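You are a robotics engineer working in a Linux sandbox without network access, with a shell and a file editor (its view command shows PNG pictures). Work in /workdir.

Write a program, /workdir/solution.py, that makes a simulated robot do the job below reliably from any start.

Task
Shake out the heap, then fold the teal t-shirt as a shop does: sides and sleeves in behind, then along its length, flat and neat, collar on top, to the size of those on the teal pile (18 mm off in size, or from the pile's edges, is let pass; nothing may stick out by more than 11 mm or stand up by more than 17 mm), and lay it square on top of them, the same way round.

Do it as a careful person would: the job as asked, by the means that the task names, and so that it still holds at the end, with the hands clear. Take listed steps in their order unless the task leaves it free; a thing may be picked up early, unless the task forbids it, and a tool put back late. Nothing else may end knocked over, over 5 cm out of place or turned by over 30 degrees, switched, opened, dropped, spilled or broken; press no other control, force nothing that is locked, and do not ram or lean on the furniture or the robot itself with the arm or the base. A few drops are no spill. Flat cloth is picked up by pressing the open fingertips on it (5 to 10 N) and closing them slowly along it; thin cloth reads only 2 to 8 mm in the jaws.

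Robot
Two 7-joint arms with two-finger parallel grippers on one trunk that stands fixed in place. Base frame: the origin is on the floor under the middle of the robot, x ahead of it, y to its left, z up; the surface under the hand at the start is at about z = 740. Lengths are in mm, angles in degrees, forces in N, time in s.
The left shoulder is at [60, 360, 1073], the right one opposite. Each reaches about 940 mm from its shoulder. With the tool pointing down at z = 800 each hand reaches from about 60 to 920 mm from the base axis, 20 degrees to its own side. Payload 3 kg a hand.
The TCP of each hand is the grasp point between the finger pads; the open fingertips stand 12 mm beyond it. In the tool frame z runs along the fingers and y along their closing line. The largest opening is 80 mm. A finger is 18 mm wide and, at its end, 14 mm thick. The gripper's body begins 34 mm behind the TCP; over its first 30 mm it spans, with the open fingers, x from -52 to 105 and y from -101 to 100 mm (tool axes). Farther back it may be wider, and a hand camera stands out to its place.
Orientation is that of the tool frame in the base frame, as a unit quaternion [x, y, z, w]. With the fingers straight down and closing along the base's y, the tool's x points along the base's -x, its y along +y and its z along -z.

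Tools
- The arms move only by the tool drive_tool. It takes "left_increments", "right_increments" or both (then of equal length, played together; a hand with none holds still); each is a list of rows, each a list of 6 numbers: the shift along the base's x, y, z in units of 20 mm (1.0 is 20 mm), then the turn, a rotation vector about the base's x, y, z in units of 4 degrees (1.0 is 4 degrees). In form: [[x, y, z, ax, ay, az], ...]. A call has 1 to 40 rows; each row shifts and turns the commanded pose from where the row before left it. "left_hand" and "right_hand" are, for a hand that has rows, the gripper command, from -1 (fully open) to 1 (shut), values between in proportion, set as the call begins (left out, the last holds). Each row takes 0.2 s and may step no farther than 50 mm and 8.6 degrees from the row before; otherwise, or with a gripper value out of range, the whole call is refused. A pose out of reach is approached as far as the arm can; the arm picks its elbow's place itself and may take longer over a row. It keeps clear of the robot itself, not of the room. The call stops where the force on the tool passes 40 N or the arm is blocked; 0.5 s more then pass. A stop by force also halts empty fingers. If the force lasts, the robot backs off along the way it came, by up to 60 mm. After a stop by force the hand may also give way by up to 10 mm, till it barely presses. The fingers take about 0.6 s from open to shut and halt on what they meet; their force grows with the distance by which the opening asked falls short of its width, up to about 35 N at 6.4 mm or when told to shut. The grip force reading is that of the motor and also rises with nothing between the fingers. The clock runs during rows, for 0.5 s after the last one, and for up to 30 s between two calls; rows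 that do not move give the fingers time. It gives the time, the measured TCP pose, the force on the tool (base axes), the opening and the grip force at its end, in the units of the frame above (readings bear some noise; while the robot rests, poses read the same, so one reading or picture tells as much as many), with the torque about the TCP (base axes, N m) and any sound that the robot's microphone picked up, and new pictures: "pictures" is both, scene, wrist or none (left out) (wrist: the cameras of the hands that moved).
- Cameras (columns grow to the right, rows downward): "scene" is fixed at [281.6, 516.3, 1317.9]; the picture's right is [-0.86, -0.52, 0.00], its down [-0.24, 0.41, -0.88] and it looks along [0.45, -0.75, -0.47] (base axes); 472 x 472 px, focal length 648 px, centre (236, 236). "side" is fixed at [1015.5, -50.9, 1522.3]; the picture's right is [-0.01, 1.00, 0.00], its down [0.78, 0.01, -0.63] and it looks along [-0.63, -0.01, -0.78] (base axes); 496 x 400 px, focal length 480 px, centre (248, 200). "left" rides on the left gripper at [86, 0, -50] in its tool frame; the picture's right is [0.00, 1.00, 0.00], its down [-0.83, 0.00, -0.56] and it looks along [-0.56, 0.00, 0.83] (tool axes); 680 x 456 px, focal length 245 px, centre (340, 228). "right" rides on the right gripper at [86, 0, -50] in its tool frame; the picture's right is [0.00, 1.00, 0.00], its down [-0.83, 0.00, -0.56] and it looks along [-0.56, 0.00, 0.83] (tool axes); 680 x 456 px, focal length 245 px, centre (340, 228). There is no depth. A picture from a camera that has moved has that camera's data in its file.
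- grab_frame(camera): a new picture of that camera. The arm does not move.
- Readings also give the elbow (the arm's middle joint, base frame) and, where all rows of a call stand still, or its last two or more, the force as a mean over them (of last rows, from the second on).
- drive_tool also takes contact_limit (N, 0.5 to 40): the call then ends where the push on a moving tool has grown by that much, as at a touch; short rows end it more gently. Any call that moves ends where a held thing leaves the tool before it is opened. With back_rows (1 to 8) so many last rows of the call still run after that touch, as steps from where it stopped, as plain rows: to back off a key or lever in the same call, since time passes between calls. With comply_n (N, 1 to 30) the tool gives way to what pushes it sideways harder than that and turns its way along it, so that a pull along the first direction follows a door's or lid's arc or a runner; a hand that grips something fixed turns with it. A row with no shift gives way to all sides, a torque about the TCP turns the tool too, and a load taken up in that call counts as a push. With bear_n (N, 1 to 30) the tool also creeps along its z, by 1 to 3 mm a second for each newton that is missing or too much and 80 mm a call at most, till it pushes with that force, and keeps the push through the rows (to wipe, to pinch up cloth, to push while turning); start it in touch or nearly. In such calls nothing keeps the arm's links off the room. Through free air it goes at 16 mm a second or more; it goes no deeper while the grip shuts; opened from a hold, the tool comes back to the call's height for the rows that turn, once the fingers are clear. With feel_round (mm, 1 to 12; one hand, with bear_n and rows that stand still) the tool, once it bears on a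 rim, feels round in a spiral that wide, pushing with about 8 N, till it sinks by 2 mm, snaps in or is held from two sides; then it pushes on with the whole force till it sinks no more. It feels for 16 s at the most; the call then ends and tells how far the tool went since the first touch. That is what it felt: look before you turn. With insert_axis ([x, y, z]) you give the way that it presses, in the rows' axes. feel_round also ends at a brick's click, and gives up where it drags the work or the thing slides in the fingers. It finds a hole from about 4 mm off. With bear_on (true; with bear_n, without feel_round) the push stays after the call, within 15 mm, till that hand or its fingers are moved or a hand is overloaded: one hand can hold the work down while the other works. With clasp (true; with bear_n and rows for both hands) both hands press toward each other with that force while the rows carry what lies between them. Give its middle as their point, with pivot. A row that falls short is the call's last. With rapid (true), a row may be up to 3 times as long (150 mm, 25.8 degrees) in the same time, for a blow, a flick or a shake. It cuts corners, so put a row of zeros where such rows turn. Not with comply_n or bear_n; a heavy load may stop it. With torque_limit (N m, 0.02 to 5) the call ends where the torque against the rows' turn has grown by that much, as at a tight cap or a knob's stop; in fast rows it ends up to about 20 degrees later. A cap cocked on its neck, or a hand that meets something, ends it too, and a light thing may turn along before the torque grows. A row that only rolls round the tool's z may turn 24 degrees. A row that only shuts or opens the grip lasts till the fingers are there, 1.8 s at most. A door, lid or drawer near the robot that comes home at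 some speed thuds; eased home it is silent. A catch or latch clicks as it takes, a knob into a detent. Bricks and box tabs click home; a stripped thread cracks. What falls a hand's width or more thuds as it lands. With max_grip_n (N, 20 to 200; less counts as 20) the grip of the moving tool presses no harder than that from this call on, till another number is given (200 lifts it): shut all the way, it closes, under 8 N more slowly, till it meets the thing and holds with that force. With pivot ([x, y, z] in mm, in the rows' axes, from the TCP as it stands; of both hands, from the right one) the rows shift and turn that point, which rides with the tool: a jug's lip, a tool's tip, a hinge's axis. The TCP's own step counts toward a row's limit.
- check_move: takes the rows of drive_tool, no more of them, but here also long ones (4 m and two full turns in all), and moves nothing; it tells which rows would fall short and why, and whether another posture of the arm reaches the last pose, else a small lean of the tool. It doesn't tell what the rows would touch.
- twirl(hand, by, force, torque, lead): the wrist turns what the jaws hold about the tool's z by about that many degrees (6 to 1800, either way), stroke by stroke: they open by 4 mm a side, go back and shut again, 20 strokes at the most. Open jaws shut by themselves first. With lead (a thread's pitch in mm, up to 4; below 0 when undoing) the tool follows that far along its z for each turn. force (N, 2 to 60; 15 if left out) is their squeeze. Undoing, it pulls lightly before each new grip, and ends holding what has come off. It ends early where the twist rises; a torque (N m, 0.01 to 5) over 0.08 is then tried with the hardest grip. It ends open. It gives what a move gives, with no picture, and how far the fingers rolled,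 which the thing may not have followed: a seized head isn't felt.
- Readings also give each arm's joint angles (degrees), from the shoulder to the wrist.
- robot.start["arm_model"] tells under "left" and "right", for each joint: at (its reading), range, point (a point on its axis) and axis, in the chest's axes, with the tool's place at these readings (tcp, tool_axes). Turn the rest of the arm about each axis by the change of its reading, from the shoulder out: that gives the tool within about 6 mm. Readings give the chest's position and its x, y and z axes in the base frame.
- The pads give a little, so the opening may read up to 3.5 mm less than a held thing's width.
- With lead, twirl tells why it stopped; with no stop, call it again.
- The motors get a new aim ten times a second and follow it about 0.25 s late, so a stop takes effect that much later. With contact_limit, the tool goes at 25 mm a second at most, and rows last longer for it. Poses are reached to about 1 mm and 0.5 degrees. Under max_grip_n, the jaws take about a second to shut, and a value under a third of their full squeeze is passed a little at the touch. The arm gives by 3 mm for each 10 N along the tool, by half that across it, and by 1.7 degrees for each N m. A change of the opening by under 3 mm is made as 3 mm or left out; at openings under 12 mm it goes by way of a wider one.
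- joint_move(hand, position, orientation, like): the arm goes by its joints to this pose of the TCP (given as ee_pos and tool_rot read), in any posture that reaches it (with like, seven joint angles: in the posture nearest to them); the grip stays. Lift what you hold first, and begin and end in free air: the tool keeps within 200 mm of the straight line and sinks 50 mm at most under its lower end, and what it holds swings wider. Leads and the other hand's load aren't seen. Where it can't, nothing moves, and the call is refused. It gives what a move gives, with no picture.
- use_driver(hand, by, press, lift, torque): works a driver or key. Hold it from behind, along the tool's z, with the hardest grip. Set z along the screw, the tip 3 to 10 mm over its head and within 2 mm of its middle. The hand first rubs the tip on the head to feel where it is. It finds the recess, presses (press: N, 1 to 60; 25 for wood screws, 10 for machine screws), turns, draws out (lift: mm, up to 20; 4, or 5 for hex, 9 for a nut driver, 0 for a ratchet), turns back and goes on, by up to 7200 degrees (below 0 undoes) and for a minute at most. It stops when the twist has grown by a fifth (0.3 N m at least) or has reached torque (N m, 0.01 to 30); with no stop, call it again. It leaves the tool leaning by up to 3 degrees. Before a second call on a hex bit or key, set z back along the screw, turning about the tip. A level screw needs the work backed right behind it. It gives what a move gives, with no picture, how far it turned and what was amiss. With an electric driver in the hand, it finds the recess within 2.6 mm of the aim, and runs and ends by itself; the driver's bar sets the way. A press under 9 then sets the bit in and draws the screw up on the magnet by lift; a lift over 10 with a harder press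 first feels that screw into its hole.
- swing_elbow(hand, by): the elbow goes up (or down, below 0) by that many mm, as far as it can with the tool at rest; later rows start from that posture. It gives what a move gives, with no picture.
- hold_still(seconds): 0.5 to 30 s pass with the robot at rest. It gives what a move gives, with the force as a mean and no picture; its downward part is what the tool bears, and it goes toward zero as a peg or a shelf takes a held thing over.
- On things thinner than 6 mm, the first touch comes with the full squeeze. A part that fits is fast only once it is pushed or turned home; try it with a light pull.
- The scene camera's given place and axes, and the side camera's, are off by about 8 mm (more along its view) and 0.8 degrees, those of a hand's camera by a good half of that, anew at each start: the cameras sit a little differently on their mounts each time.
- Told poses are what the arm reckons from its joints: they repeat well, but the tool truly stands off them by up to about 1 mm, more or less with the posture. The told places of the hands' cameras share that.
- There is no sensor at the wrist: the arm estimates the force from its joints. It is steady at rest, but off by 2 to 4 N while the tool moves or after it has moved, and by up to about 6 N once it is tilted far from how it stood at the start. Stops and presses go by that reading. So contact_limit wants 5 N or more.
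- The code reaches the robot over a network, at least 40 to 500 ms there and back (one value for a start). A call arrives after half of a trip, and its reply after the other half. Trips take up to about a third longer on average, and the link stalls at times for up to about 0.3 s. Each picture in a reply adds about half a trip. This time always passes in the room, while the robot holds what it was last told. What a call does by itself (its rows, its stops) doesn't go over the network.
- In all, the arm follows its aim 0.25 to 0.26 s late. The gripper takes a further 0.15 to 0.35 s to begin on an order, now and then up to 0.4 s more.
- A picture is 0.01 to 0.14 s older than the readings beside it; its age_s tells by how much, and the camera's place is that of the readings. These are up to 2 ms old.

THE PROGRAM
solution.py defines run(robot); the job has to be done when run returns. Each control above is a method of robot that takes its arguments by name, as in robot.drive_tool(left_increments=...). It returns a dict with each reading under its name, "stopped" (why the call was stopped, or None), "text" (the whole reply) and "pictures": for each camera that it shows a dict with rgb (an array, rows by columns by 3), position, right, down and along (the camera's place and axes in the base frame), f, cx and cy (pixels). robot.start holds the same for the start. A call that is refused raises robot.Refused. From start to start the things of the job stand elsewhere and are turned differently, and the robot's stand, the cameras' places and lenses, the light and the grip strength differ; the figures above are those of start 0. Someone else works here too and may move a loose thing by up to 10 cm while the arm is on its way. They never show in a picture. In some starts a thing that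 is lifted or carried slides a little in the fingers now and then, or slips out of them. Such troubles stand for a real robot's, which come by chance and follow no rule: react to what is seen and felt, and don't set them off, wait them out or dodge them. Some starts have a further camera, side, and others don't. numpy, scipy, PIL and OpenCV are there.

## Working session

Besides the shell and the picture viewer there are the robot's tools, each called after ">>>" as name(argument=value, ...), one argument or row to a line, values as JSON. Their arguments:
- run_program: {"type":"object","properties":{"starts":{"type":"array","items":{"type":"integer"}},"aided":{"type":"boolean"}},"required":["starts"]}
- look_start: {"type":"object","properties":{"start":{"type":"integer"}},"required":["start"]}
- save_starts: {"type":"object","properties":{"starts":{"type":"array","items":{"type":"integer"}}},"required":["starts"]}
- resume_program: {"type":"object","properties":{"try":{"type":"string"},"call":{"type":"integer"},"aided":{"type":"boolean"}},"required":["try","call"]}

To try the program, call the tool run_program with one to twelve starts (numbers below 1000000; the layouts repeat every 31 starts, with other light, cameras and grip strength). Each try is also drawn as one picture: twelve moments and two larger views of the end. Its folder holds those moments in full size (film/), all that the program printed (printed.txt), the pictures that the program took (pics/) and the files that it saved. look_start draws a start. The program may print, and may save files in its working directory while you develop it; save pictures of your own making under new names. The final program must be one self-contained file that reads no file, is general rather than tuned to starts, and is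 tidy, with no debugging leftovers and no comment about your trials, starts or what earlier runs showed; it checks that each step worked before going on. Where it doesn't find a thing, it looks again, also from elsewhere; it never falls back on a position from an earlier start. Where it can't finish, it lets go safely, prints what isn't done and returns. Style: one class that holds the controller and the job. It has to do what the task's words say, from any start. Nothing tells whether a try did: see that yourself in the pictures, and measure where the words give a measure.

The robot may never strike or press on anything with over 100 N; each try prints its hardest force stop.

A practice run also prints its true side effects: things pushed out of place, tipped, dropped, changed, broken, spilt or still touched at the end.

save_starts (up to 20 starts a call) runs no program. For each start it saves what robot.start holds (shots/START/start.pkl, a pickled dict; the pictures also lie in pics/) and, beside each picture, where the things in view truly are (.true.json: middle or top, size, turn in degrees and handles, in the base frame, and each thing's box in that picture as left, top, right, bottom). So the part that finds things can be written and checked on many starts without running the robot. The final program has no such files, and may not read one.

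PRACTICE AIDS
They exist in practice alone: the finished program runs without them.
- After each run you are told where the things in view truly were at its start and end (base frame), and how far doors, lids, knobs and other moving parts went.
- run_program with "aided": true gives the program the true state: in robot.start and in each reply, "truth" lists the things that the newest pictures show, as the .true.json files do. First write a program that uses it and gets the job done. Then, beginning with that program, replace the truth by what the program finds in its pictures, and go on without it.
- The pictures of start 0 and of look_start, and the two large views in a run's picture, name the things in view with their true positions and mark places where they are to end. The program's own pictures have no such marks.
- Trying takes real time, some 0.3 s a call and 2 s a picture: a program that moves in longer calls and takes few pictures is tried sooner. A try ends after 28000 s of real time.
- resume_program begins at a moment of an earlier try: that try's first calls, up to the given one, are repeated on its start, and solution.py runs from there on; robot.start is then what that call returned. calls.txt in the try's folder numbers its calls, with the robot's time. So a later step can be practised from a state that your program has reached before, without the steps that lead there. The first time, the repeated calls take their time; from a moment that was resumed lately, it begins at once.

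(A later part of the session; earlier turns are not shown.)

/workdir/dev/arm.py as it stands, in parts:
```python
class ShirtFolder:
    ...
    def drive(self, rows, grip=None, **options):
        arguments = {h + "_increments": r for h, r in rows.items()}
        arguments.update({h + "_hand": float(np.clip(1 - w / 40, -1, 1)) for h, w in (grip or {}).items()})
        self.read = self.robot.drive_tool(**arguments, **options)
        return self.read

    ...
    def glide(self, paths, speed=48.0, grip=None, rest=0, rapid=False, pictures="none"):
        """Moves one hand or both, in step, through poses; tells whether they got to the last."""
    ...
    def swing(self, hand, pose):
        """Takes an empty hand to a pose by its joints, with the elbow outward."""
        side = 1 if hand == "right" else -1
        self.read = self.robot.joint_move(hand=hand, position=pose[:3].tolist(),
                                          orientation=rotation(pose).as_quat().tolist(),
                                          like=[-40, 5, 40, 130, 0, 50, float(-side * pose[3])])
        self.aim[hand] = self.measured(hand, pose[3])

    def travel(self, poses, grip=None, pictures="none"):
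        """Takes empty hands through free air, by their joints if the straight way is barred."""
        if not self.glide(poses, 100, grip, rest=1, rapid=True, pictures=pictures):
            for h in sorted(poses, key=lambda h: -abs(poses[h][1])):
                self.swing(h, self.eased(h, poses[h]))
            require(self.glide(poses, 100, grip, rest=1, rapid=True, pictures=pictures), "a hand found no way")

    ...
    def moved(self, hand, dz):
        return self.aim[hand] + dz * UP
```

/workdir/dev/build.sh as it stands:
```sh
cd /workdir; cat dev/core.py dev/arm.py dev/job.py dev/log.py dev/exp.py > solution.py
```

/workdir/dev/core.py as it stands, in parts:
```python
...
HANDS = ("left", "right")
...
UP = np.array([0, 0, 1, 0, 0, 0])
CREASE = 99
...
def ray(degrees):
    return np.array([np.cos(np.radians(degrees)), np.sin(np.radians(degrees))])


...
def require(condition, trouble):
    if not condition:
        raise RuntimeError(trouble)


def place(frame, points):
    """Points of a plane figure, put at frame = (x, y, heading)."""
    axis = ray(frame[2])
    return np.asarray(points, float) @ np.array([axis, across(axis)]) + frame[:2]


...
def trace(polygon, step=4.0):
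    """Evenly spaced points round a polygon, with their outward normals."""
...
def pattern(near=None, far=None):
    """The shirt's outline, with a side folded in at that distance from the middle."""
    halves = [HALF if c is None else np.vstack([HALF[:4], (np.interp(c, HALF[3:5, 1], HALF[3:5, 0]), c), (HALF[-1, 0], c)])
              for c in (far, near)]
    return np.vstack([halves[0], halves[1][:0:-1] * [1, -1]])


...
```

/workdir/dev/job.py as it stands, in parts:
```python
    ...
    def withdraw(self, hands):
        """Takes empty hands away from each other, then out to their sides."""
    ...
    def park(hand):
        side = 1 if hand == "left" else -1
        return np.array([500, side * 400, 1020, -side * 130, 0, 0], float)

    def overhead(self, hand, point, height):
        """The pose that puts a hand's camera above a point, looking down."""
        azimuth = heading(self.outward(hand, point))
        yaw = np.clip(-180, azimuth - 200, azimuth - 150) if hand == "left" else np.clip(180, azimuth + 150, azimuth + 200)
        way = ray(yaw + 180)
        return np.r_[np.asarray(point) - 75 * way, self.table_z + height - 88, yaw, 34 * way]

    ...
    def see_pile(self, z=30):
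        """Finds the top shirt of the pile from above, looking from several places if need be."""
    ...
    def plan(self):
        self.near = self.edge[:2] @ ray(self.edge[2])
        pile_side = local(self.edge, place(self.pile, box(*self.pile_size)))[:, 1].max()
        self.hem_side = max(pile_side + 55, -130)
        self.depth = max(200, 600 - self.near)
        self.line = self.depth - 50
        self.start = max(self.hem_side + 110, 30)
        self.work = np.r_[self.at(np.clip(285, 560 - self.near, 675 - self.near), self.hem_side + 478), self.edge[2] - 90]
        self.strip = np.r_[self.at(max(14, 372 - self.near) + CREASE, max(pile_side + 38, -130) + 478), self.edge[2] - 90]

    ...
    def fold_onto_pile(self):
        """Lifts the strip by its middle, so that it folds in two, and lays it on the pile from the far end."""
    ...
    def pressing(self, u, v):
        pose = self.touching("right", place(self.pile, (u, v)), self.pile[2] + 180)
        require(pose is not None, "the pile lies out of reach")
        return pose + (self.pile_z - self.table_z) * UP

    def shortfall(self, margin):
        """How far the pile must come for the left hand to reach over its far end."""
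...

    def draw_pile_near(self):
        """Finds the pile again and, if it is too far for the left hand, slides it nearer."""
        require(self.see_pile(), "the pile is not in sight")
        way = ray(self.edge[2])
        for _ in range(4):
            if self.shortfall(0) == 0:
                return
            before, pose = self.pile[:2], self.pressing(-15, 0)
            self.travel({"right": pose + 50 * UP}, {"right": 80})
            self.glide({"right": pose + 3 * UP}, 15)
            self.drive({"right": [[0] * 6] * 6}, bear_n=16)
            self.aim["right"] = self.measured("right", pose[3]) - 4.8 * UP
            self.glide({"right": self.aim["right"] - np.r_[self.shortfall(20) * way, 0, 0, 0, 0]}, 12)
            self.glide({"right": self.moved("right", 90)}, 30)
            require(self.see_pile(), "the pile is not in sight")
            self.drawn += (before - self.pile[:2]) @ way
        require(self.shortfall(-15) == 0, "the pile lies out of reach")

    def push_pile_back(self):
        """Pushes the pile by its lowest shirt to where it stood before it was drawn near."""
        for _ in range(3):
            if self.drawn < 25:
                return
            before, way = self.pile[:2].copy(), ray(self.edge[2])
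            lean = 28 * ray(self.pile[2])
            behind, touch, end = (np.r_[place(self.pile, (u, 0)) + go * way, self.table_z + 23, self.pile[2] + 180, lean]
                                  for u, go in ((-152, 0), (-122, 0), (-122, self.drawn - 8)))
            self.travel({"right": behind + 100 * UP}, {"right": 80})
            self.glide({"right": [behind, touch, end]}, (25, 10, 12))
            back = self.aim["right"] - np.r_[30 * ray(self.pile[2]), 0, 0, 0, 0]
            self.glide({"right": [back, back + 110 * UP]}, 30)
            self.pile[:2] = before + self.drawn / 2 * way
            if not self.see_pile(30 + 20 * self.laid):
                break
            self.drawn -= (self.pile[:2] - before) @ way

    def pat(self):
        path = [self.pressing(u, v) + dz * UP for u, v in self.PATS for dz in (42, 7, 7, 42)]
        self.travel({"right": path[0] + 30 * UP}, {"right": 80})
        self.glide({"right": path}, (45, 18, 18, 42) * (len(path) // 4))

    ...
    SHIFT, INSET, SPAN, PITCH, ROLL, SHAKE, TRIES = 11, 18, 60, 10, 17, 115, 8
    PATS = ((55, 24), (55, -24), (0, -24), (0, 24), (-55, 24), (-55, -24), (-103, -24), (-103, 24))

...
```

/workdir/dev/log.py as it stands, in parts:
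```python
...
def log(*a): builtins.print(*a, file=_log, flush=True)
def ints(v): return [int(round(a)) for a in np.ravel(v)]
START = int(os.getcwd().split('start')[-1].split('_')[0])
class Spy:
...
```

```bash
cd /workdir; for s in 13 14 44 45 75 76 106 107 137 138 168 169; do echo "=== $s"; grep 'PARAMS\|^DRAW\|^PUSH' runs/035_start$s/log.txt | tr '\n' '|' | sed 's/stops //g; s/moved //g'; echo;  grep PILE runs/035_start$s/log.txt | tail -1; done; tail -4 runs/035_start13/log.txt
```

```text
=== 13
PARAMS 16 12 28 16 12|DRAW 2 [6, -2, 10] [-51, 0]|PUSH 4 [-1, -4]|DRAW 0 [2, 0, 13] [-40, -3]|PUSH 2 [1, -3]|DRAW 0 [6, -3, 12] [-37, 0]|PUSH 0 [2, 1]|DRAW 0 [6, -2, 12] [-36, 2]|PUSH 0 [1, 4]|
PILE True (array([ 771.2, -310.4,    1. ]), [223, 198]) drawn 0 [([772, -308], -87.0), ([784, -306], -90.0)]
=== 14
PARAMS 16 12 28 16 12|DRAW 2 [7, 1, 14] [-66, 0]|PUSH 1 [1, 2]|DRAW 1 [4, 1, 14] [-82, 2]|PUSH 6 [2, 1]|DRAW 0 [4, 0, 15] [-103, 0]|PUSH 2 [18, 4]|DRAW 1 [7, 2, 14] [-55, 7]|PUSH 0 [14, 12]|
PILE True (array([ 732.5, -329.3,    3.6]), [225, 197]) drawn 0 [([736, -328], -85.0), ([735, -322], -87.0)]
=== 44
PARAMS 16 6 28 16 6|DRAW 0 [6, -1, 11] [-89, 2]|PUSH 1 [0, -4]|DRAW 0 [7, 0, 11] [-104, -4]|PUSH 0 [-1, -7]|DRAW 0 [5, -1, 12] [-103, -7]|PUSH 0 [0, -9]|DRAW 0 [5, 0, 12] [-105, -8]|PUSH 1 [0, -7]|
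PILE True (array([ 7.712e+02, -3.215e+02, -3.000e-01]), [224, 199]) drawn 0 [([771, -321], -89.0), ([783, -317], -91.0)]
=== 45
PARAMS 16 6 28 16 6|DRAW 0 [7, 0, 10] [-74, 0]|PUSH 0 [0, 1]|DRAW 0 [8, 0, 12] [-75, 3]|PUSH 6 [-10, 3]|DRAW 1 [6, 1, 9] [-76, 2]|PUSH 0 [19, 7]|DRAW 0 [8, -2, 10] [-85, 8]|PUSH 0 [18, 14]|
PILE True (array([ 736.3, -328. ,    3.3]), [237, 197]) drawn 0 [([745, -326], -85.0), ([732, -323], -88.0)]
=== 75
PARAMS 12 6 35 16 12|DRAW 0 [4, -1, 8] [-34, 2]|PUSH 0 [0, 0]|DRAW 0 [6, 1, 7] [-62, 1]|PUSH 2 [1, 1]|DRAW 0 [3, 0, 7] [-36, 4]|PUSH 1 [0, 4]|DRAW 0 [4, 2, 6] [-36, 7]|PUSH 0 [0, 10]|
PILE True (array([ 7.700e+02, -3.054e+02,  7.000e-01]), [223, 197]) drawn 0 [([771, -303], -87.0), ([782, -299], -90.0)]
=== 76
PARAMS 12 6 35 16 12|DRAW 0 [4, -1, 8] [-27, -1]|PUSH 0 [0, 1]|DRAW 0 [4, -1, 5] [-39, 1]|PUSH 2 [1, 4]|DRAW 0 [3, -1, 9] [-35, 4]|PUSH 0 [1, 7]|DRAW 0 [3, -2, 7] [-32, 8]|PUSH 6 [-24, 7]|
PILE True (array([ 694.5, -334.8,    3. ]), [223, 200]) drawn 0 [([696, -334], -86.0), ([704, -326], -88.0)]
=== 106
PARAMS 20 12 20 16 12|DRAW 1 [7, 2, 15] [-56, 0]|PUSH 2 [2, -3]|DRAW 0 [6, -1, 13] [-106, -3]|PUSH 2 [0, -5]|DRAW 0 [5, -1, 13] [-104, -5]|PUSH 0 [1, -3]|DRAW 0 [7, 0, 14] [-107, -2]|PUSH 2 [2, 0]|
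PILE True (array([ 772. , -314.8,    1.9]), [221, 196]) drawn 0 [([772, -313], -87.0), ([784, -307], -89.0)]
=== 107
PARAMS 20 12 20 16 12|DRAW 0 [5, -1, 13] [-64, 0]|PUSH 0 [0, 3]|DRAW 0 [7, 0, 14] [-105, 2]|PUSH 1 [0, 5]|DRAW 1 [6, -1, 19] [-105, 4]|PUSH 5 [1, 8]|DRAW 0 [3, 2, 15] [-64, 7]|PUSH 0 [0, 12]|
PILE True (array([ 717.1, -330.3,    4.2]), [224, 199]) drawn 0 [([718, -329], -84.0), ([731, -323], -86.0)]
=== 137
PARAMS 16 24 28 19 12|DRAW 1 [6, 2, 10] [-38, 2]|PUSH 0 [2, 1]|DRAW 1 [6, 3, 12] [-85, 0]|PUSH 0 [3, -3]|DRAW 2 [6, 0, 10] [-62, 0]|PUSH 0 [3, 2]|DRAW 1 [6, 3, 10] [-50, 4]|PUSH 0 [4, 7]|
PILE True (array([ 775. , -307.4,    2.1]), [223, 198]) drawn 0 [([776, -305], -87.0), ([782, -304], -91.0)]
=== 138
PARAMS 16 24 28 19 12|DRAW 1 [2, 0, 11] [-40, -1]|PUSH 0 [4, 2]|DRAW 2 [8, 0, 13] [-67, 2]|PUSH 4 [-3, 4]|DRAW 1 [4, 0, 12] [-92, 4]|PUSH 6 [0, 0]|DRAW 2 [4, 0, 12] [-80, 11]|PUSH 1 [-19, 15]|
PILE True (array([ 699.6, -327.7,    7.1]), [256, 198]) drawn 0 [([572, -333], -90.0), ([728, -321], -81.0)]
=== 168
PARAMS 12 24 42 16 8|DRAW 0 [4, 2, 6] [-24, 1]|PUSH 1 [0, 1]|DRAW 1 [3, 0, 9] [-35, 3]|PUSH 0 [1, 2]|DRAW 0 [2, 0, 8] [-35, 3]|PUSH 0 [1, 5]|DRAW 2 [1, 0, 9] [-35, 5]|PUSH 1 [2, 7]|
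PILE True (array([ 770.3, -306.7,   -1.2]), [224, 197]) drawn 0 [([772, -307], -89.0), ([783, -312], -95.0)]
=== 169
PARAMS 12 24 42 16 8|DRAW 0 [1, 0, 7] [-30, -1]|PUSH 0 [1, 4]|DRAW 3 [3, 1, 9] [-43, 6]|PUSH 1 [2, 10]|DRAW 0 [-1, 0, 9] [-32, 12]|PUSH 0 [1, 17]|DRAW 2 [2, -1, 5] [-42, 21]|PUSH 0 [1, 22]|
PILE True (array([ 717.5, -319.9,    6.8]), [225, 200]) drawn 0 [([719, -318], -81.0), ([735, -318], -85.0)]
#57 swing/_run_module_as_main joint_move 
left [-24, -15, 19, 143, 6, 52, -140] [64, 333, 1398]
#58 swing/_run_module_as_main joint_move 
right [-27, -15, 21, 142, 7, 52, -141] [64, -329, 1398]
```

```bash
cd /workdir && for s in 14 45 138 107 76 13; do echo "=== $s"; grep -v '^      [CT]\|survey\|see_pile\|^pile' runs/035_start$s/log.txt | sed 's/_run_module_as_main//; s/(right hand): the force on the tool passed its limit at//; s/(the readings.*//' | awk '/^DRAW/{p=1} /^PUSH/{print; p=0} p' | grep -v '^PILE' | cut -c1-100 | awk '{printf "%s", $0; if ($0 !~ /^#/) printf "\n"; else printf "\n"}' | sed 's/ t=[0-9.]* ([0-9./]*)//; s/ w[0-9.]*$//' | tr '\n' ' ' | sed 's/DRAW/\nDRAW/g; s/   */ /g; s/! stopped in//g'; echo; done
```

```text
=== 14

DRAW stops 2 [7, 1, 14] moved [-66, 0] #13 r5 r:[497, -336, 854] F[1, -1, 0] #14 r4 r:[497, -336, 755] F[-1, -2, 6] #15 r9 r:[510, -337, 755] F[1, 0, 2]  row 3 40 N #16 r8 r:[596, -337, 756] F[-1, 1, 2] #17 r5 r:[566, -336, 866] F[0, 0, 1] PUSH stops 1 moved [1, 2] 
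DRAW stops 1 [4, 1, 14] moved [-82, 2] #25 r5 r:[481, -339, 855] F[0, 0, 2] #26 r4 r:[482, -339, 798] F[1, 0, 2] ! right hand out of reach, approached as far as the arm can: row 3 (row 3: joint 6 at its end ( #27 r11 r:[538, -338, 786] F[-1, 0, 4]  row 7 40 N #28 r6 r:[576, -339, 780] F[-1, 0, 5]  row 6 45 N #29 r3 r:[591, -339, 779] F[2, 1, 3]  row 3 49 N #30 r2 r:[593, -340, 772] F[0, -1, 4]  row 2 40 N #31 r2 r:[596, -340, 772] F[-1, -2, 8]  row 2 41 N #32 r2 r:[597, -340, 773] F[-2, 0, 10]  row 2 42 N #33 r5 r:[566, -340, 880] F[0, 0, 1] PUSH stops 6 moved [2, 1] 
DRAW stops 0 [4, 0, 15] moved [-103, 0] #40 r5 r:[461, -341, 855] F[0, 1, 1] #41 r4 r:[460, -341, 755] F[2, 0, 2] #42 r12 r:[464, -341, 755] F[-1, -1, 3]  row 2 40 N #43 r12 r:[562, -340, 756] F[-2, -2, 2]  row 11 40 N #44 r3 r:[596, -342, 756] F[0, -1, 1] #45 r5 r:[566, -342, 867] F[-1, -2, 1] PUSH stops 2 moved [18, 4] 
DRAW stops 1 [7, 2, 14] moved [-55, 7] #53 r5 r:[508, -339, 855] F[-1, -1, 2] #54 r4 r:[509, -339, 755] F[0, -1, 1] #55 r8 r:[596, -338, 755] F[-2, 0, 3] #56 r5 r:[566, -340, 865] F[-1, -1, 1] PUSH stops 0 moved [14, 12] 
=== 45

DRAW stops 0 [7, 0, 10] moved [-74, 0] #11 r5 r:[490, -339, 856] F[4, 1, -2] #12 r4 r:[490, -339, 756] F[2, 0, -3] #13 r18 r:[595, -340, 756] F[0, 1, -2] #14 r5 r:[566, -340, 865] F[2, -2, -2] PUSH stops 0 moved [0, 1] 
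DRAW stops 0 [8, 0, 12] moved [-75, 3] #21 r5 r:[488, -341, 856] F[3, 0, -2] #22 r4 r:[489, -341, 790] F[3, 0, 0] ! right hand out of reach, approached as far as the arm can: row 3 (row 3: joint 1, 3, 6 at its #23 r19 r:[571, -339, 778] F[-1, 1, 2]  row 16 40 N #24 r6 r:[590, -339, 778] F[3, -3, 4]  row 6 53 N #25 r4 r:[592, -339, 778] F[3, -1, 6]  row 4 40 N #26 r4 r:[595, -339, 777] F[-2, -1, 5]  row 4 40 N #27 r4 r:[598, -340, 778] F[-2, -1, 7]  row 4 52 N #28 r4 r:[600, -340, 778] F[0, 0, 8]  row 4 52 N #29 r5 r:[570, -340, 886] F[1, -2, -1] PUSH stops 6 moved [-10, 3] 
DRAW stops 1 [6, 1, 9] moved [-76, 2] #37 r5 r:[486, -337, 856] F[3, -2, -2] #38 r4 r:[486, -338, 756] F[3, 2, -1] #39 r19 r:[595, -338, 756] F[1, 1, -2] #40 r5 r:[565, -338, 866] F[2, 0, -2] PUSH stops 0 moved [19, 7] 
DRAW stops 0 [8, -2, 10] moved [-85, 8] #47 r5 r:[477, -336, 856] F[2, 0, -1] #48 r4 r:[477, -337, 756] F[3, 0, -2] #49 r20 r:[594, -337, 756] F[1, 0, -1] #50 r5 r:[565, -338, 866] F[3, -1, -1] PUSH stops 0 moved [18, 14] 
=== 138

DRAW stops 1 [2, 0, 11] moved [-40, -1] #12 r4 r:[524, -342, 859] F[3, 0, 2] #13 r4 r:[525, -341, 759] F[1, 0, 2] #14 r7 r:[597, -343, 759] F[0, -1, 3] #15 r5 r:[567, -342, 868] F[2, -1, 0] PUSH stops 0 moved [4, 2] 
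DRAW stops 2 [8, 0, 13] moved [-67, 2] #24 r5 r:[496, -344, 858] F[2, -1, 2] #25 r4 r:[497, -344, 792] F[1, -1, 1] ! right hand out of reach, approached as far as the arm can: row 3 (row 3: joint 6 at its end ( #26 r9 r:[592, -344, 778] F[2, 0, 5]  row 9 43 N #27 r2 r:[594, -344, 778] F[1, -1, 6]  row 2 43 N #28 r2 r:[596, -344, 777] F[-2, 1, 7]  row 2 45 N #29 r2 r:[598, -345, 776] F[-1, -1, 7]  row 2 43 N #30 r2 r:[600, -344, 775] F[-2, -4, 37] #31 r5 r:[566, -343, 868] F[2, 0, 0] PUSH stops 4 moved [-3, 4] 
DRAW stops 1 [4, 0, 12] moved [-92, 4] #39 r5 r:[471, -345, 858] F[1, 0, 2] #40 r4 r:[472, -345, 808] F[2, -2, 2] ! right hand out of reach, approached as far as the arm can: row 3 (row 3: joint 6 at its end ( #41 r12 r:[589, -344, 785] F[1, -1, 2]  row 12 50 N #42 r3 r:[591, -344, 785] F[-2, -1, 8]  row 3 40 N #43 r3 r:[599, -344, 784] F[1, -1, 7]  row 3 40 N #44 r3 r:[600, -345, 784] F[1, -1, 8]  row 3 40 N #45 r3 r:[602, -346, 785] F[2, -4, 12]  row 3 53 N #46 r3 r:[604, -346, 785] F[0, 0, 10]  row 3 48 N #47 r5 r:[574, -348, 892] F[2, -1, 1] PUSH stops 6 moved [0, 0] 
DRAW stops 2 [4, 0, 12] moved [-80, 11] #61 r5 r:[484, -348, 857] F[1, -1, 2] #62 r4 r:[486, -349, 793] F[0, -2, 2] ! right hand out of reach, approached as far as the arm can: row 3 (row 3: joint 1, 3, 6 at its #63 r10 r:[599, -345, 777] F[0, -2, 6]  row 10 40 N #64 r2 r:[599, -345, 776] F[2, 0, 39] #65 r5 r:[596, -346, 776] F[1, -2, 2]  row 2 40 N ! right hand out of reach, approached as far as the arm can: row 2 (row 2: joint 1, 7 at its en #67 swing/look joint_move #68 swing/look joint_move PUSH stops 1 moved [-19, 15] 
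=== 107

DRAW stops 0 [5, -1, 13] moved [-64, 0] #11 r5 r:[498, -340, 856] F[-1, 0, 0] #12 r4 r:[498, -340, 756] F[-1, 0, -2] #13 r9 r:[595, -341, 756] F[-2, 0, -1] #14 r5 r:[565, -340, 866] F[0, 0, 0] PUSH stops 0 moved [0, 3] 
DRAW stops 0 [7, 0, 14] moved [-105, 2] #21 r5 r:[458, -342, 855] F[-1, 0, -1] #22 r4 r:[457, -341, 756] F[-2, 1, 1] #23 r12 r:[572, -341, 755] F[0, -1, -2]  row 12 40 N #24 r2 r:[594, -341, 757] F[-1, 1, -1] #25 r5 r:[565, -342, 866] F[-2, -1, 0] PUSH stops 1 moved [0, 5] 
DRAW stops 1 [6, -1, 19] moved [-105, 4] #33 r5 r:[458, -341, 854] F[-2, 0, 0] #34 r4 r:[457, -341, 755] F[-4, 2, 7] #35 r12 r:[471, -342, 755] F[-2, 2, -1]  row 3 40 N #36 r11 r:[478, -342, 754] F[-1, 1, -2]  row 2 40 N #37 r10 r:[486, -341, 755] F[-3, 1, 2]  row 3 40 N #38 r10 r:[494, -341, 755] F[0, 0, -1]  row 3 40 N #39 r9 r:[517, -340, 755] F[-2, 0, -2]  row 4 40 N #40 r7 r:[595, -342, 756] F[-2, 1, -2] #41 r5 r:[565, -342, 866] F[0, 0, -2] PUSH stops 5 moved [1, 8] 
DRAW stops 0 [3, 2, 15] moved [-64, 7] #48 r5 r:[498, -344, 856] F[-1, 0, -1] #49 r4 r:[498, -344, 756] F[-2, 1, 0] #50 r9 r:[595, -342, 756] F[-2, 0, 0] #51 r5 r:[566, -344, 866] F[1, 0, 0] PUSH stops 0 moved [0, 12] 
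=== 76

DRAW stops 0 [4, -1, 8] moved [-27, -1] #11 r4 r:[536, -340, 856] F[-2, -2, 1] #12 r4 r:[536, -339, 756] F[-1, -2, 2] #13 r6 r:[596, -340, 756] F[-6, -2, 4] #14 r5 r:[566, -340, 865] F[-2, -2, 0] PUSH stops 0 moved [0, 1] 
DRAW stops 0 [4, -1, 5] moved [-39, 1] #21 r4 r:[525, -342, 855] F[-1, -2, 1] #22 r4 r:[525, -341, 755] F[0, -2, 2]  row 4 40 N #23 r6 r:[547, -341, 755] F[-2, -2, 0]  row 4 40 N #24 r5 r:[555, -341, 755] F[0, -1, 2]  row 3 40 N #25 r4 r:[596, -341, 756] F[-3, -3, 1] #26 r5 r:[567, -341, 866] F[-3, -2, -1] PUSH stops 2 moved [1, 4] 
DRAW stops 0 [3, -1, 9] moved [-35, 4] #33 r4 r:[530, -340, 855] F[-2, -2, 2] #34 r4 r:[529, -340, 755] F[-4, -2, 8]  row 4 40 N #35 r6 r:[597, -340, 756] F[-2, -2, 1] #36 r5 r:[566, -341, 865] F[-2, -2, -1] PUSH stops 0 moved [1, 7] 
DRAW stops 0 [3, -2, 7] moved [-32, 8] #43 r4 r:[533, -342, 856] F[-2, -2, 1] #44 r4 r:[534, -342, 838] F[-2, -2, 0] ! right hand out of reach, approached as far as the arm can: row 1 (row 1: joint 6 at its end ( #45 r9 r:[545, -342, 826] F[-2, -1, 2] ! right hand out of reach, approached as far as the arm can: row 2 (row 2: joint 6 at its end ( #46 r8 r:[554, -342, 815] F[-2, -2, 2] ! right hand out of reach, approached as far as the arm can: row 2 (row 2: joint 6 at its end ( #47 r7 r:[561, -342, 806] F[-3, -2, 1] ! right hand out of reach, approached as far as the arm can: row 2 (row 2: joint 6 at its end ( #48 r6 r:[567, -342, 800] F[-2, -2, 2] ! right hand out of reach, approached as far as the arm can: row 2 (row 2: joint 6 at its end ( #49 r5 r:[584, -341, 788] F[-4, 0, 14] ! right hand out of reach, approached as far as the arm can: row 4 (row 4: joint 6 at its end ( #50 r3 r:[585, -341, 785] F[-10, -2, 22] ! right hand out of reach, approached as far as the arm can: row 1 (row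 1: joint 6 at its end ( #51 r5 r:[583, -341, 784] F[-4, -2, 18] ! right hand out of reach, approached as far as the arm can: row 1 (row 1: joint 6 at its end ( PUSH stops 6 moved [-24, 7] 
=== 13

DRAW stops 2 [6, -2, 10] moved [-51, 0] #13 r4 r:[567, -288, 855] F[0, -3, 2] #14 r4 r:[567, -288, 755] F[1, -2, 3] #15 r7 r:[589, -288, 755] F[-1, -2, 0]  row 4 40 N #16 r6 r:[597, -289, 755] F[-2, -1, 0]  row 3 40 N #17 r5 r:[604, -290, 755] F[-4, 0, 1]  row 3 40 N #18 r4 r:[634, -292, 756] F[-2, -1, 1]  row 4 40 N #19 r2 r:[649, -293, 756] F[-3, -2, 0] #20 r5 r:[621, -288, 865] F[-1, -3, -2] PUSH stops 4 moved [-1, -4] 
DRAW stops 0 [2, 0, 13] moved [-40, -3] #27 r4 r:[576, -298, 856] F[-2, -2, 1] #28 r4 r:[576, -298, 755] F[0, 0, 1] #29 r7 r:[612, -300, 755] F[-2, 0, 0]  row 5 40 N #30 r4 r:[631, -302, 757] F[-2, -3, -1]  row 4 40 N #31 r2 r:[649, -302, 756] F[-2, -2, 0] #32 r5 r:[619, -299, 866] F[0, -1, 0] ! right hand out of reach, approached as far as the arm can: row 2 (row 2: joint 5, 6 at its en #34 swing/look joint_move #35 swing/look joint_move PUSH stops 2 moved [1, -3] 
DRAW stops 0 [6, -3, 12] moved [-37, 0] #42 r4 r:[579, -304, 855] F[0, 0, 2] #43 r4 r:[580, -304, 756] F[-1, -1, 2] #44 r6 r:[649, -306, 756] F[-1, -1, -1] #45 r5 r:[618, -304, 866] F[-1, -2, 0] PUSH stops 0 moved [2, 1] 
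DRAW stops 0 [6, -2, 12] moved [-36, 2] #52 r4 r:[578, -308, 856] F[-1, -1, 0] #53 r4 r:[579, -308, 756] F[0, -2, 1] #54 r6 r:[648, -309, 755] F[-2, -2, 2] #55 r5 r:[617, -308, 865] F[0, 0, -1] PUSH stops 0 moved [1, 4] 
```

View /workdir/runs/035_start138/film.png

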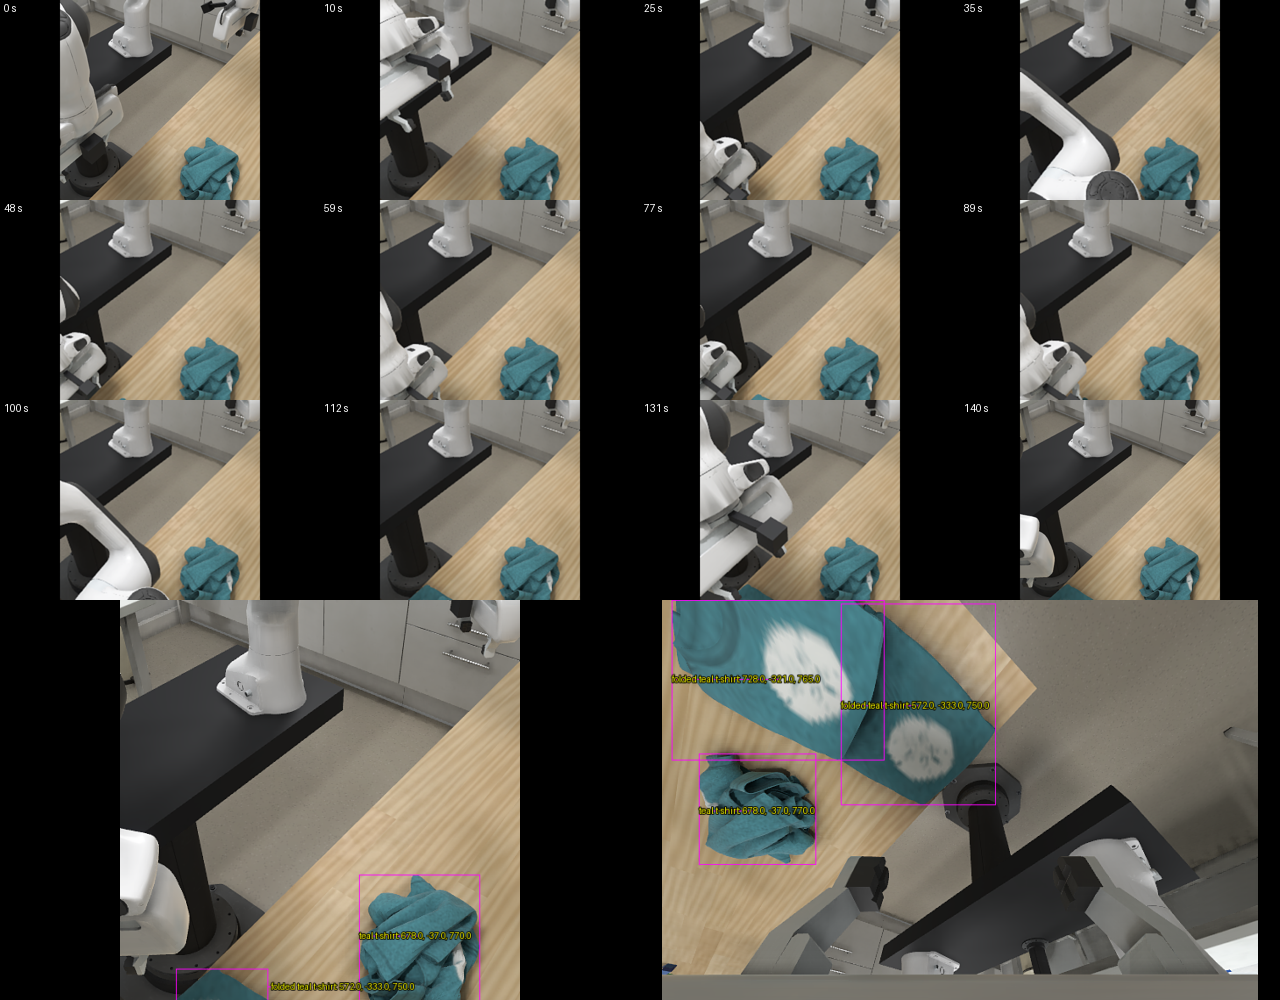

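```bash
cd /workdir && python3 - <<'EOF'
s=open('dev/job.py').read()
a=s.index('    def draw_pile_near'); b=s.index('    def pat(self)')
s=s[:a]+'''    def draw_pile_near(self):
        """Finds the pile again and, if it is too far for the left hand, slides it nearer."""
        require(self.see_pile(), "the pile is not in sight")
        way = ray(self.edge[2])
        for _ in range(6):
            if self.shortfall(0) == 0:
                return
            before, pose = self.pile[:2], self.pressing(-15, 0)
            self.travel({"right": pose + 50 * UP}, {"right": 80})
            pressed = pose - 12 * UP
            end = pressed - np.r_[self.shortfall(12) * way, 0, 0, 0, 0]
            self.glide({"right": [pose + 3 * UP, pressed, end]}, (15, 4, 6))
            self.glide({"right": self.moved("right", 90)}, 30)
            require(self.see_pile(), "the pile is not in sight")
            self.drawn += (before - self.pile[:2]) @ way
        require(self.shortfall(-15) == 0, "the pile lies out of reach")

    def push_pile_back(self):
        """Pushes the pile by its lowest shirt to where it stood before it was drawn near."""
        for lean in (28, 22, 22, 16, 16):
            if self.drawn < 25:
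                return
            before, way, axis = self.pile[:2].copy(), ray(self.edge[2]), ray(self.pile[2])
            behind, end = (np.r_[point, self.table_z + 19, self.pile[2] + 180, lean * axis]
                           for point in (before - 150 * axis, before - 122 * axis + (self.drawn - 8) * way))
            self.swing("right", behind + 100 * UP)
            if self.glide({"right": behind}, 25, {"right": 80}) and abs(self.aim["right"][2] - behind[2]) < 3:
                any(self.glide({"right": end}, 10) for _ in range(6))
            back = self.aim["right"] - np.r_[30 * axis, 0, 0, 0, 0]
            self.glide({"right": [back, back + 110 * UP]}, 30)
            self.pile[:2] = before + self.drawn / 2 * way
            require(self.see_pile(30 + 20 * self.laid), "the pile is not in sight")
            self.drawn -= (self.pile[:2] - before) @ way
        require(self.drawn < 40, "the pile is not back in its place")

'''+s[b:]
s=s.replace('max(14, 372 - self.near)','max(14, self.NEAR - self.near)').replace('    PATS = (','    NEAR = 410\n    PATS = (')
open('dev/job.py','w').write(s)
EOF
cat > dev/exp.py <<'EOF'
KNOWN = {0:(450,652,-269,8),1:(245,476,-321,0),2:(450,648,-283,9),3:(340,576,-276,0),4:(348,524,-158,1),5:(455,644,-280,-10),6:(398,566,-384,-8),8:(295,545,-282,0),9:(402,633,-215,-1),10:(300,525,-174,3),11:(402,680,-226,10),12:(450,612,-330,0),13:(500,605,-313,-8),14:(450,605,-341,1),15:(360,582,-354,0),16:(450,621,-215,0),17:(450,679,-209,0),18:(348,572,-134,-1),19:(402,592,-371,9)}
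class Virtual(Dev):
    def holding(a, *h): return True
    def see_shirt(a, model, point, height, park=True):
        a.travel({'left': a.overhead('left', point, height), 'right': a.park('right')})
        a.frame = a.strip + [4, 0, 0]; a.outline = place(a.frame, trace(pattern(CREASE + 1, CREASE + 1), 1.5)[0]); a.face_up = True; return 1
    def pinch(a, poses, opening, *x):
        if not a.glide({h: [p + 90 * UP, p + 33 * UP] for h, p in poses.items()}, (90, 35), {h: 76 for h in poses}, 1, True):
            a.travel({h: p + 90 * UP for h, p in poses.items()})
        require(a.glide({h: p + 5 * UP for h, p in poses.items()}, 13), "a hand did not get to the cloth")
        a.drive({h: [[0] * 6] for h in poses}, {h: 3 for h in poses})
        if 'right' in poses: a.note = f"{a.room}/{a.aside} {ints(a.read['left_joint angles'])}"
def run(robot):
    a = Virtual(Spy(robot)); a.pile_size = np.array([222, 200.]); k = START // 31 + 6 * (START % 31 == 19)
    rng = np.random.default_rng(1)
    cases = [(n, v, 410) for n, v in KNOWN.items()] + [(n, KNOWN[n], near) for n in (1, 3, 4, 8, 10, 15, 18) for near in (372, 392)]
    while len(cases) < 72:
        e = rng.choice([250, 300, 350, 400, 450, 500]); cases.append(('r', (int(e), int(e + rng.uniform(170, 290)), int(rng.uniform(-390, -120)), int(rng.uniform(-10, 10))), 410))
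    for name, (e, x, y, h), a.NEAR in cases[k::12]:
        a.edge = np.array([e, 0, 0.]); a.pile = np.array([x, y, h], float); ShirtFolder.plan(a); a.pile[0] -= a.shortfall(0) and a.shortfall(12); a.note = ''
        try: a.fold_onto_pile(); r = 'ok'
        except (RuntimeError, robot.Refused) as t:
            r = str(t)[:60]
            for h_ in HANDS: a.glide({h_: a.moved(h_, 60)})
            try: a.withdraw(HANDS)
            except robot.Refused as t: log('refused', t)
        log('CASE', name, (e, x, y, h), a.NEAR, 'strip', ints(a.strip[:2]), a.note, r)
EOF
sh dev/build.sh
```

```text
(no output)
```

>>> run_program(
  starts=[6,37,68,99,130,161,19,50,81,112,143,174],
)

```text
start 6: the program ran to its end; ended at 275 s after 126 calls; force stops 0; side effects: none; picture: runs/036_start6/film.png
truly, at the start (base frame, mm): teal t-shirt middle [644.0, -69.0, 770.0], its own corners (two of the hem, then the upper outer ends) [[572.0, -35.0, 742.0], [628.0, -95.0, 745.0], [617.0, -151.0, 741.0], [606.0, 29.0, 741.0]], the middle of its top edge [737.0, -112.0, 749.0], 18% lying open; folded teal t-shirt middle [586.0, -384.0, 771.0], turned -98.0 degrees; folded teal t-shirt middle [596.0, -388.0, 750.0], turned -101.0 degrees
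truly, at the end (base frame, mm): teal t-shirt middle [644.0, -69.0, 770.0], its own corners (two of the hem, then the upper outer ends) [[572.0, -35.0, 742.0], [628.0, -95.0, 745.0], [617.0, -151.0, 741.0], [606.0, 29.0, 741.0]], the middle of its top edge [737.0, -112.0, 749.0], 18% lying open; folded teal t-shirt middle [586.0, -384.0, 771.0], turned -98.0 degrees; folded teal t-shirt middle [596.0, -388.0, 750.0], turned -101.0 degrees

start 37: the program ran to its end; ended at 285 s after 128 calls; force stops 0; side effects: none; picture: runs/036_start37/film.png
truly, at the start (base frame, mm): teal t-shirt middle [644.0, -69.0, 770.0], its own corners (two of the hem, then the upper outer ends) [[572.0, -35.0, 742.0], [628.0, -95.0, 745.0], [617.0, -151.0, 741.0], [606.0, 29.0, 741.0]], the middle of its top edge [737.0, -112.0, 749.0], 18% lying open; folded teal t-shirt middle [586.0, -384.0, 771.0], turned -98.0 degrees; folded teal t-shirt middle [596.0, -388.0, 750.0], turned -101.0 degrees
truly, at the end (base frame, mm): teal t-shirt middle [645.0, -69.0, 770.0], its own corners (two of the hem, then the upper outer ends) [[572.0, -35.0, 742.0], [628.0, -95.0, 745.0], [617.0, -151.0, 741.0], [606.0, 29.0, 741.0]], the middle of its top edge [737.0, -112.0, 749.0], 18% lying open; folded teal t-shirt middle [586.0, -384.0, 771.0], turned -98.0 degrees; folded teal t-shirt middle [596.0, -388.0, 750.0], turned -101.0 degrees

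start 68: the program ran to its end; ended at 316 s after 128 calls; force stops 0; side effects: none; picture: runs/036_start68/film.png
truly, at the start (base frame, mm): teal t-shirt middle [644.0, -69.0, 770.0], its own corners (two of the hem, then the upper outer ends) [[572.0, -34.0, 742.0], [628.0, -95.0, 745.0], [617.0, -151.0, 741.0], [606.0, 29.0, 741.0]], the middle of its top edge [737.0, -111.0, 749.0], 18% lying open; folded teal t-shirt middle [587.0, -383.0, 771.0], turned -98.0 degrees; folded teal t-shirt middle [596.0, -388.0, 750.0], turned -101.0 degrees
truly, at the end (base frame, mm): teal t-shirt middle [644.0, -69.0, 770.0], its own corners (two of the hem, then the upper outer ends) [[572.0, -34.0, 742.0], [628.0, -95.0, 745.0], [617.0, -151.0, 741.0], [606.0, 29.0, 741.0]], the middle of its top edge [737.0, -111.0, 749.0], 18% lying open; folded teal t-shirt middle [587.0, -383.0, 771.0], turned -98.0 degrees; folded teal t-shirt middle [596.0, -388.0, 750.0], turned -101.0 degrees

start 99: the program ran to its end; ended at 259 s after 133 calls; force stops 0; side effects: none; picture: runs/036_start99/film.png
truly, at the start (base frame, mm): teal t-shirt middle [644.0, -69.0, 770.0], its own corners (two of the hem, then the upper outer ends) [[572.0, -35.0, 742.0], [628.0, -95.0, 745.0], [617.0, -151.0, 741.0], [606.0, 29.0, 741.0]], the middle of its top edge [737.0, -112.0, 749.0], 18% lying open; folded teal t-shirt middle [586.0, -384.0, 771.0], turned -98.0 degrees; folded teal t-shirt middle [596.0, -388.0, 750.0], turned -101.0 degrees
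truly, at the end (base frame, mm): teal t-shirt middle [644.0, -69.0, 770.0], its own corners (two of the hem, then the upper outer ends) [[572.0, -35.0, 742.0], [628.0, -95.0, 745.0], [617.0, -151.0, 741.0], [606.0, 29.0, 741.0]], the middle of its top edge [737.0, -112.0, 749.0], 18% lying open; folded teal t-shirt middle [586.0, -384.0, 771.0], turned -98.0 degrees; folded teal t-shirt middle [596.0, -388.0, 750.0], turned -101.0 degrees

start 130: the program ran to its end; ended at 279 s after 134 calls; force stops 0; side effects: none; picture: runs/036_start130/film.png
truly, at the start (base frame, mm): teal t-shirt middle [644.0, -69.0, 770.0], its own corners (two of the hem, then the upper outer ends) [[572.0, -35.0, 742.0], [628.0, -95.0, 745.0], [617.0, -151.0, 741.0], [606.0, 29.0, 741.0]], the middle of its top edge [737.0, -112.0, 749.0], 18% lying open; folded teal t-shirt middle [586.0, -384.0, 771.0], turned -98.0 degrees; folded teal t-shirt middle [596.0, -388.0, 750.0], turned -101.0 degrees
truly, at the end (base frame, mm): teal t-shirt middle [644.0, -69.0, 770.0], its own corners (two of the hem, then the upper outer ends) [[572.0, -35.0, 742.0], [628.0, -95.0, 745.0], [617.0, -151.0, 741.0], [606.0, 29.0, 741.0]], the middle of its top edge [737.0, -112.0, 749.0], 18% lying open; folded teal t-shirt middle [586.0, -384.0, 771.0], turned -98.0 degrees; folded teal t-shirt middle [596.0, -388.0, 750.0], turned -101.0 degrees

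start 161: the program ran to its end; ended at 232 s after 123 calls; force stops 0; side effects: none; picture: runs/036_start161/film.png
truly, at the start (base frame, mm): teal t-shirt middle [644.0, -69.0, 770.0], its own corners (two of the hem, then the upper outer ends) [[572.0, -34.0, 742.0], [628.0, -95.0, 745.0], [617.0, -151.0, 741.0], [606.0, 29.0, 741.0]], the middle of its top edge [737.0, -111.0, 749.0], 18% lying open; folded teal t-shirt middle [587.0, -383.0, 771.0], turned -98.0 degrees; folded teal t-shirt middle [596.0, -388.0, 750.0], turned -101.0 degrees
truly, at the end (base frame, mm): teal t-shirt middle [644.0, -69.0, 770.0], its own corners (two of the hem, then the upper outer ends) [[572.0, -34.0, 742.0], [628.0, -95.0, 745.0], [617.0, -151.0, 741.0], [606.0, 29.0, 741.0]], the middle of its top edge [737.0, -111.0, 749.0], 18% lying open; folded teal t-shirt middle [587.0, -383.0, 771.0], turned -98.0 degrees; folded teal t-shirt middle [596.0, -388.0, 750.0], turned -101.0 degrees

start 19: the program ran to its end; ended at 312 s after 126 calls; force stops 0; side effects: none; picture: runs/036_start19/film.png
truly, at the start (base frame, mm): teal t-shirt middle [673.0, -84.0, 770.0], its own corners (two of the hem, then the upper outer ends) [[597.0, -58.0, 742.0], [660.0, -112.0, 745.0], [655.0, -168.0, 741.0], [624.0, 9.0, 741.0]], the middle of its top edge [770.0, -115.0, 749.0], 18% lying open; folded teal t-shirt middle [592.0, -371.0, 771.0], turned -81.0 degrees; folded teal t-shirt middle [604.0, -359.0, 750.0], turned -84.0 degrees
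truly, at the end (base frame, mm): teal t-shirt middle [673.0, -84.0, 770.0], its own corners (two of the hem, then the upper outer ends) [[597.0, -58.0, 742.0], [660.0, -112.0, 745.0], [655.0, -168.0, 741.0], [624.0, 9.0, 741.0]], the middle of its top edge [770.0, -115.0, 749.0], 18% lying open; folded teal t-shirt middle [592.0, -371.0, 771.0], turned -81.0 degrees; folded teal t-shirt middle [604.0, -359.0, 750.0], turned -84.0 degrees

start 50: the program ran to its end; ended at 288 s after 127 calls; force stops 0; side effects: none; picture: runs/036_start50/film.png
truly, at the start (base frame, mm): teal t-shirt middle [673.0, -84.0, 770.0], its own corners (two of the hem, then the upper outer ends) [[597.0, -58.0, 742.0], [660.0, -112.0, 745.0], [655.0, -168.0, 741.0], [624.0, 9.0, 741.0]], the middle of its top edge [770.0, -115.0, 749.0], 18% lying open; folded teal t-shirt middle [592.0, -371.0, 771.0], turned -81.0 degrees; folded teal t-shirt middle [604.0, -359.0, 750.0], turned -84.0 degrees
truly, at the end (base frame, mm): teal t-shirt middle [673.0, -84.0, 770.0], its own corners (two of the hem, then the upper outer ends) [[597.0, -58.0, 742.0], [660.0, -112.0, 745.0], [655.0, -168.0, 741.0], [624.0, 9.0, 741.0]], the middle of its top edge [770.0, -115.0, 749.0], 18% lying open; folded teal t-shirt middle [592.0, -371.0, 771.0], turned -81.0 degrees; folded teal t-shirt middle [604.0, -359.0, 750.0], turned -84.0 degrees

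start 81: the program ran to its end; ended at 227 s after 121 calls; force stops 0; side effects: none; picture: runs/036_start81/film.png
truly, at the start (base frame, mm): teal t-shirt middle [673.0, -84.0, 770.0], its own corners (two of the hem, then the upper outer ends) [[597.0, -58.0, 742.0], [660.0, -112.0, 745.0], [655.0, -168.0, 741.0], [624.0, 9.0, 741.0]], the middle of its top edge [770.0, -115.0, 749.0], 18% lying open; folded teal t-shirt middle [592.0, -371.0, 771.0], turned -81.0 degrees; folded teal t-shirt middle [604.0, -359.0, 750.0], turned -84.0 degrees
truly, at the end (base frame, mm): teal t-shirt middle [673.0, -84.0, 770.0], its own corners (two of the hem, then the upper outer ends) [[597.0, -58.0, 742.0], [660.0, -112.0, 745.0], [655.0, -168.0, 741.0], [624.0, 9.0, 741.0]], the middle of its top edge [770.0, -115.0, 749.0], 18% lying open; folded teal t-shirt middle [592.0, -371.0, 771.0], turned -81.0 degrees; folded teal t-shirt middle [604.0, -359.0, 750.0], turned -84.0 degrees

start 112: the program ran to its end; ended at 242 s after 114 calls; force stops 0; side effects: none; picture: runs/036_start112/film.png
truly, at the start (base frame, mm): teal t-shirt middle [673.0, -84.0, 770.0], its own corners (two of the hem, then the upper outer ends) [[597.0, -58.0, 742.0], [660.0, -112.0, 745.0], [655.0, -168.0, 741.0], [624.0, 9.0, 741.0]], the middle of its top edge [770.0, -115.0, 749.0], 18% lying open; folded teal t-shirt middle [592.0, -371.0, 771.0], turned -81.0 degrees; folded teal t-shirt middle [604.0, -359.0, 750.0], turned -84.0 degrees
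truly, at the end (base frame, mm): teal t-shirt middle [673.0, -84.0, 770.0], its own corners (two of the hem, then the upper outer ends) [[597.0, -58.0, 742.0], [660.0, -112.0, 745.0], [655.0, -168.0, 741.0], [624.0, 9.0, 741.0]], the middle of its top edge [770.0, -115.0, 749.0], 18% lying open; folded teal t-shirt middle [592.0, -371.0, 771.0], turned -81.0 degrees; folded teal t-shirt middle [604.0, -359.0, 750.0], turned -84.0 degrees

start 143: the program ran to its end; ended at 273 s after 129 calls; force stops 0; side effects: none; picture: runs/036_start143/film.png
truly, at the start (base frame, mm): teal t-shirt middle [673.0, -84.0, 770.0], its own corners (two of the hem, then the upper outer ends) [[597.0, -58.0, 742.0], [660.0, -112.0, 745.0], [655.0, -168.0, 741.0], [624.0, 9.0, 741.0]], the middle of its top edge [770.0, -116.0, 749.0], 18% lying open; folded teal t-shirt middle [592.0, -371.0, 771.0], turned -81.0 degrees; folded teal t-shirt middle [604.0, -359.0, 750.0], turned -84.0 degrees
truly, at the end (base frame, mm): teal t-shirt middle [673.0, -84.0, 770.0], its own corners (two of the hem, then the upper outer ends) [[597.0, -58.0, 742.0], [660.0, -112.0, 745.0], [655.0, -168.0, 741.0], [624.0, 9.0, 741.0]], the middle of its top edge [770.0, -116.0, 749.0], 18% lying open; folded teal t-shirt middle [592.0, -371.0, 771.0], turned -81.0 degrees; folded teal t-shirt middle [604.0, -359.0, 750.0], turned -84.0 degrees

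start 174: the program ran to its end; ended at 253 s after 112 calls; force stops 0; side effects: none; picture: runs/036_start174/film.png
truly, at the start (base frame, mm): teal t-shirt middle [673.0, -84.0, 770.0], its own corners (two of the hem, then the upper outer ends) [[597.0, -58.0, 742.0], [660.0, -112.0, 745.0], [655.0, -168.0, 741.0], [624.0, 9.0, 741.0]], the middle of its top edge [770.0, -115.0, 749.0], 18% lying open; folded teal t-shirt middle [592.0, -371.0, 771.0], turned -81.0 degrees; folded teal t-shirt middle [604.0, -359.0, 750.0], turned -84.0 degrees
truly, at the end (base frame, mm): teal t-shirt middle [673.0, -84.0, 770.0], its own corners (two of the hem, then the upper outer ends) [[597.0, -58.0, 742.0], [660.0, -112.0, 745.0], [655.0, -168.0, 741.0], [624.0, 9.0, 741.0]], the middle of its top edge [770.0, -115.0, 749.0], 18% lying open; folded teal t-shirt middle [592.0, -371.0, 771.0], turned -81.0 degrees; folded teal t-shirt middle [604.0, -359.0, 750.0], turned -84.0 degrees
```

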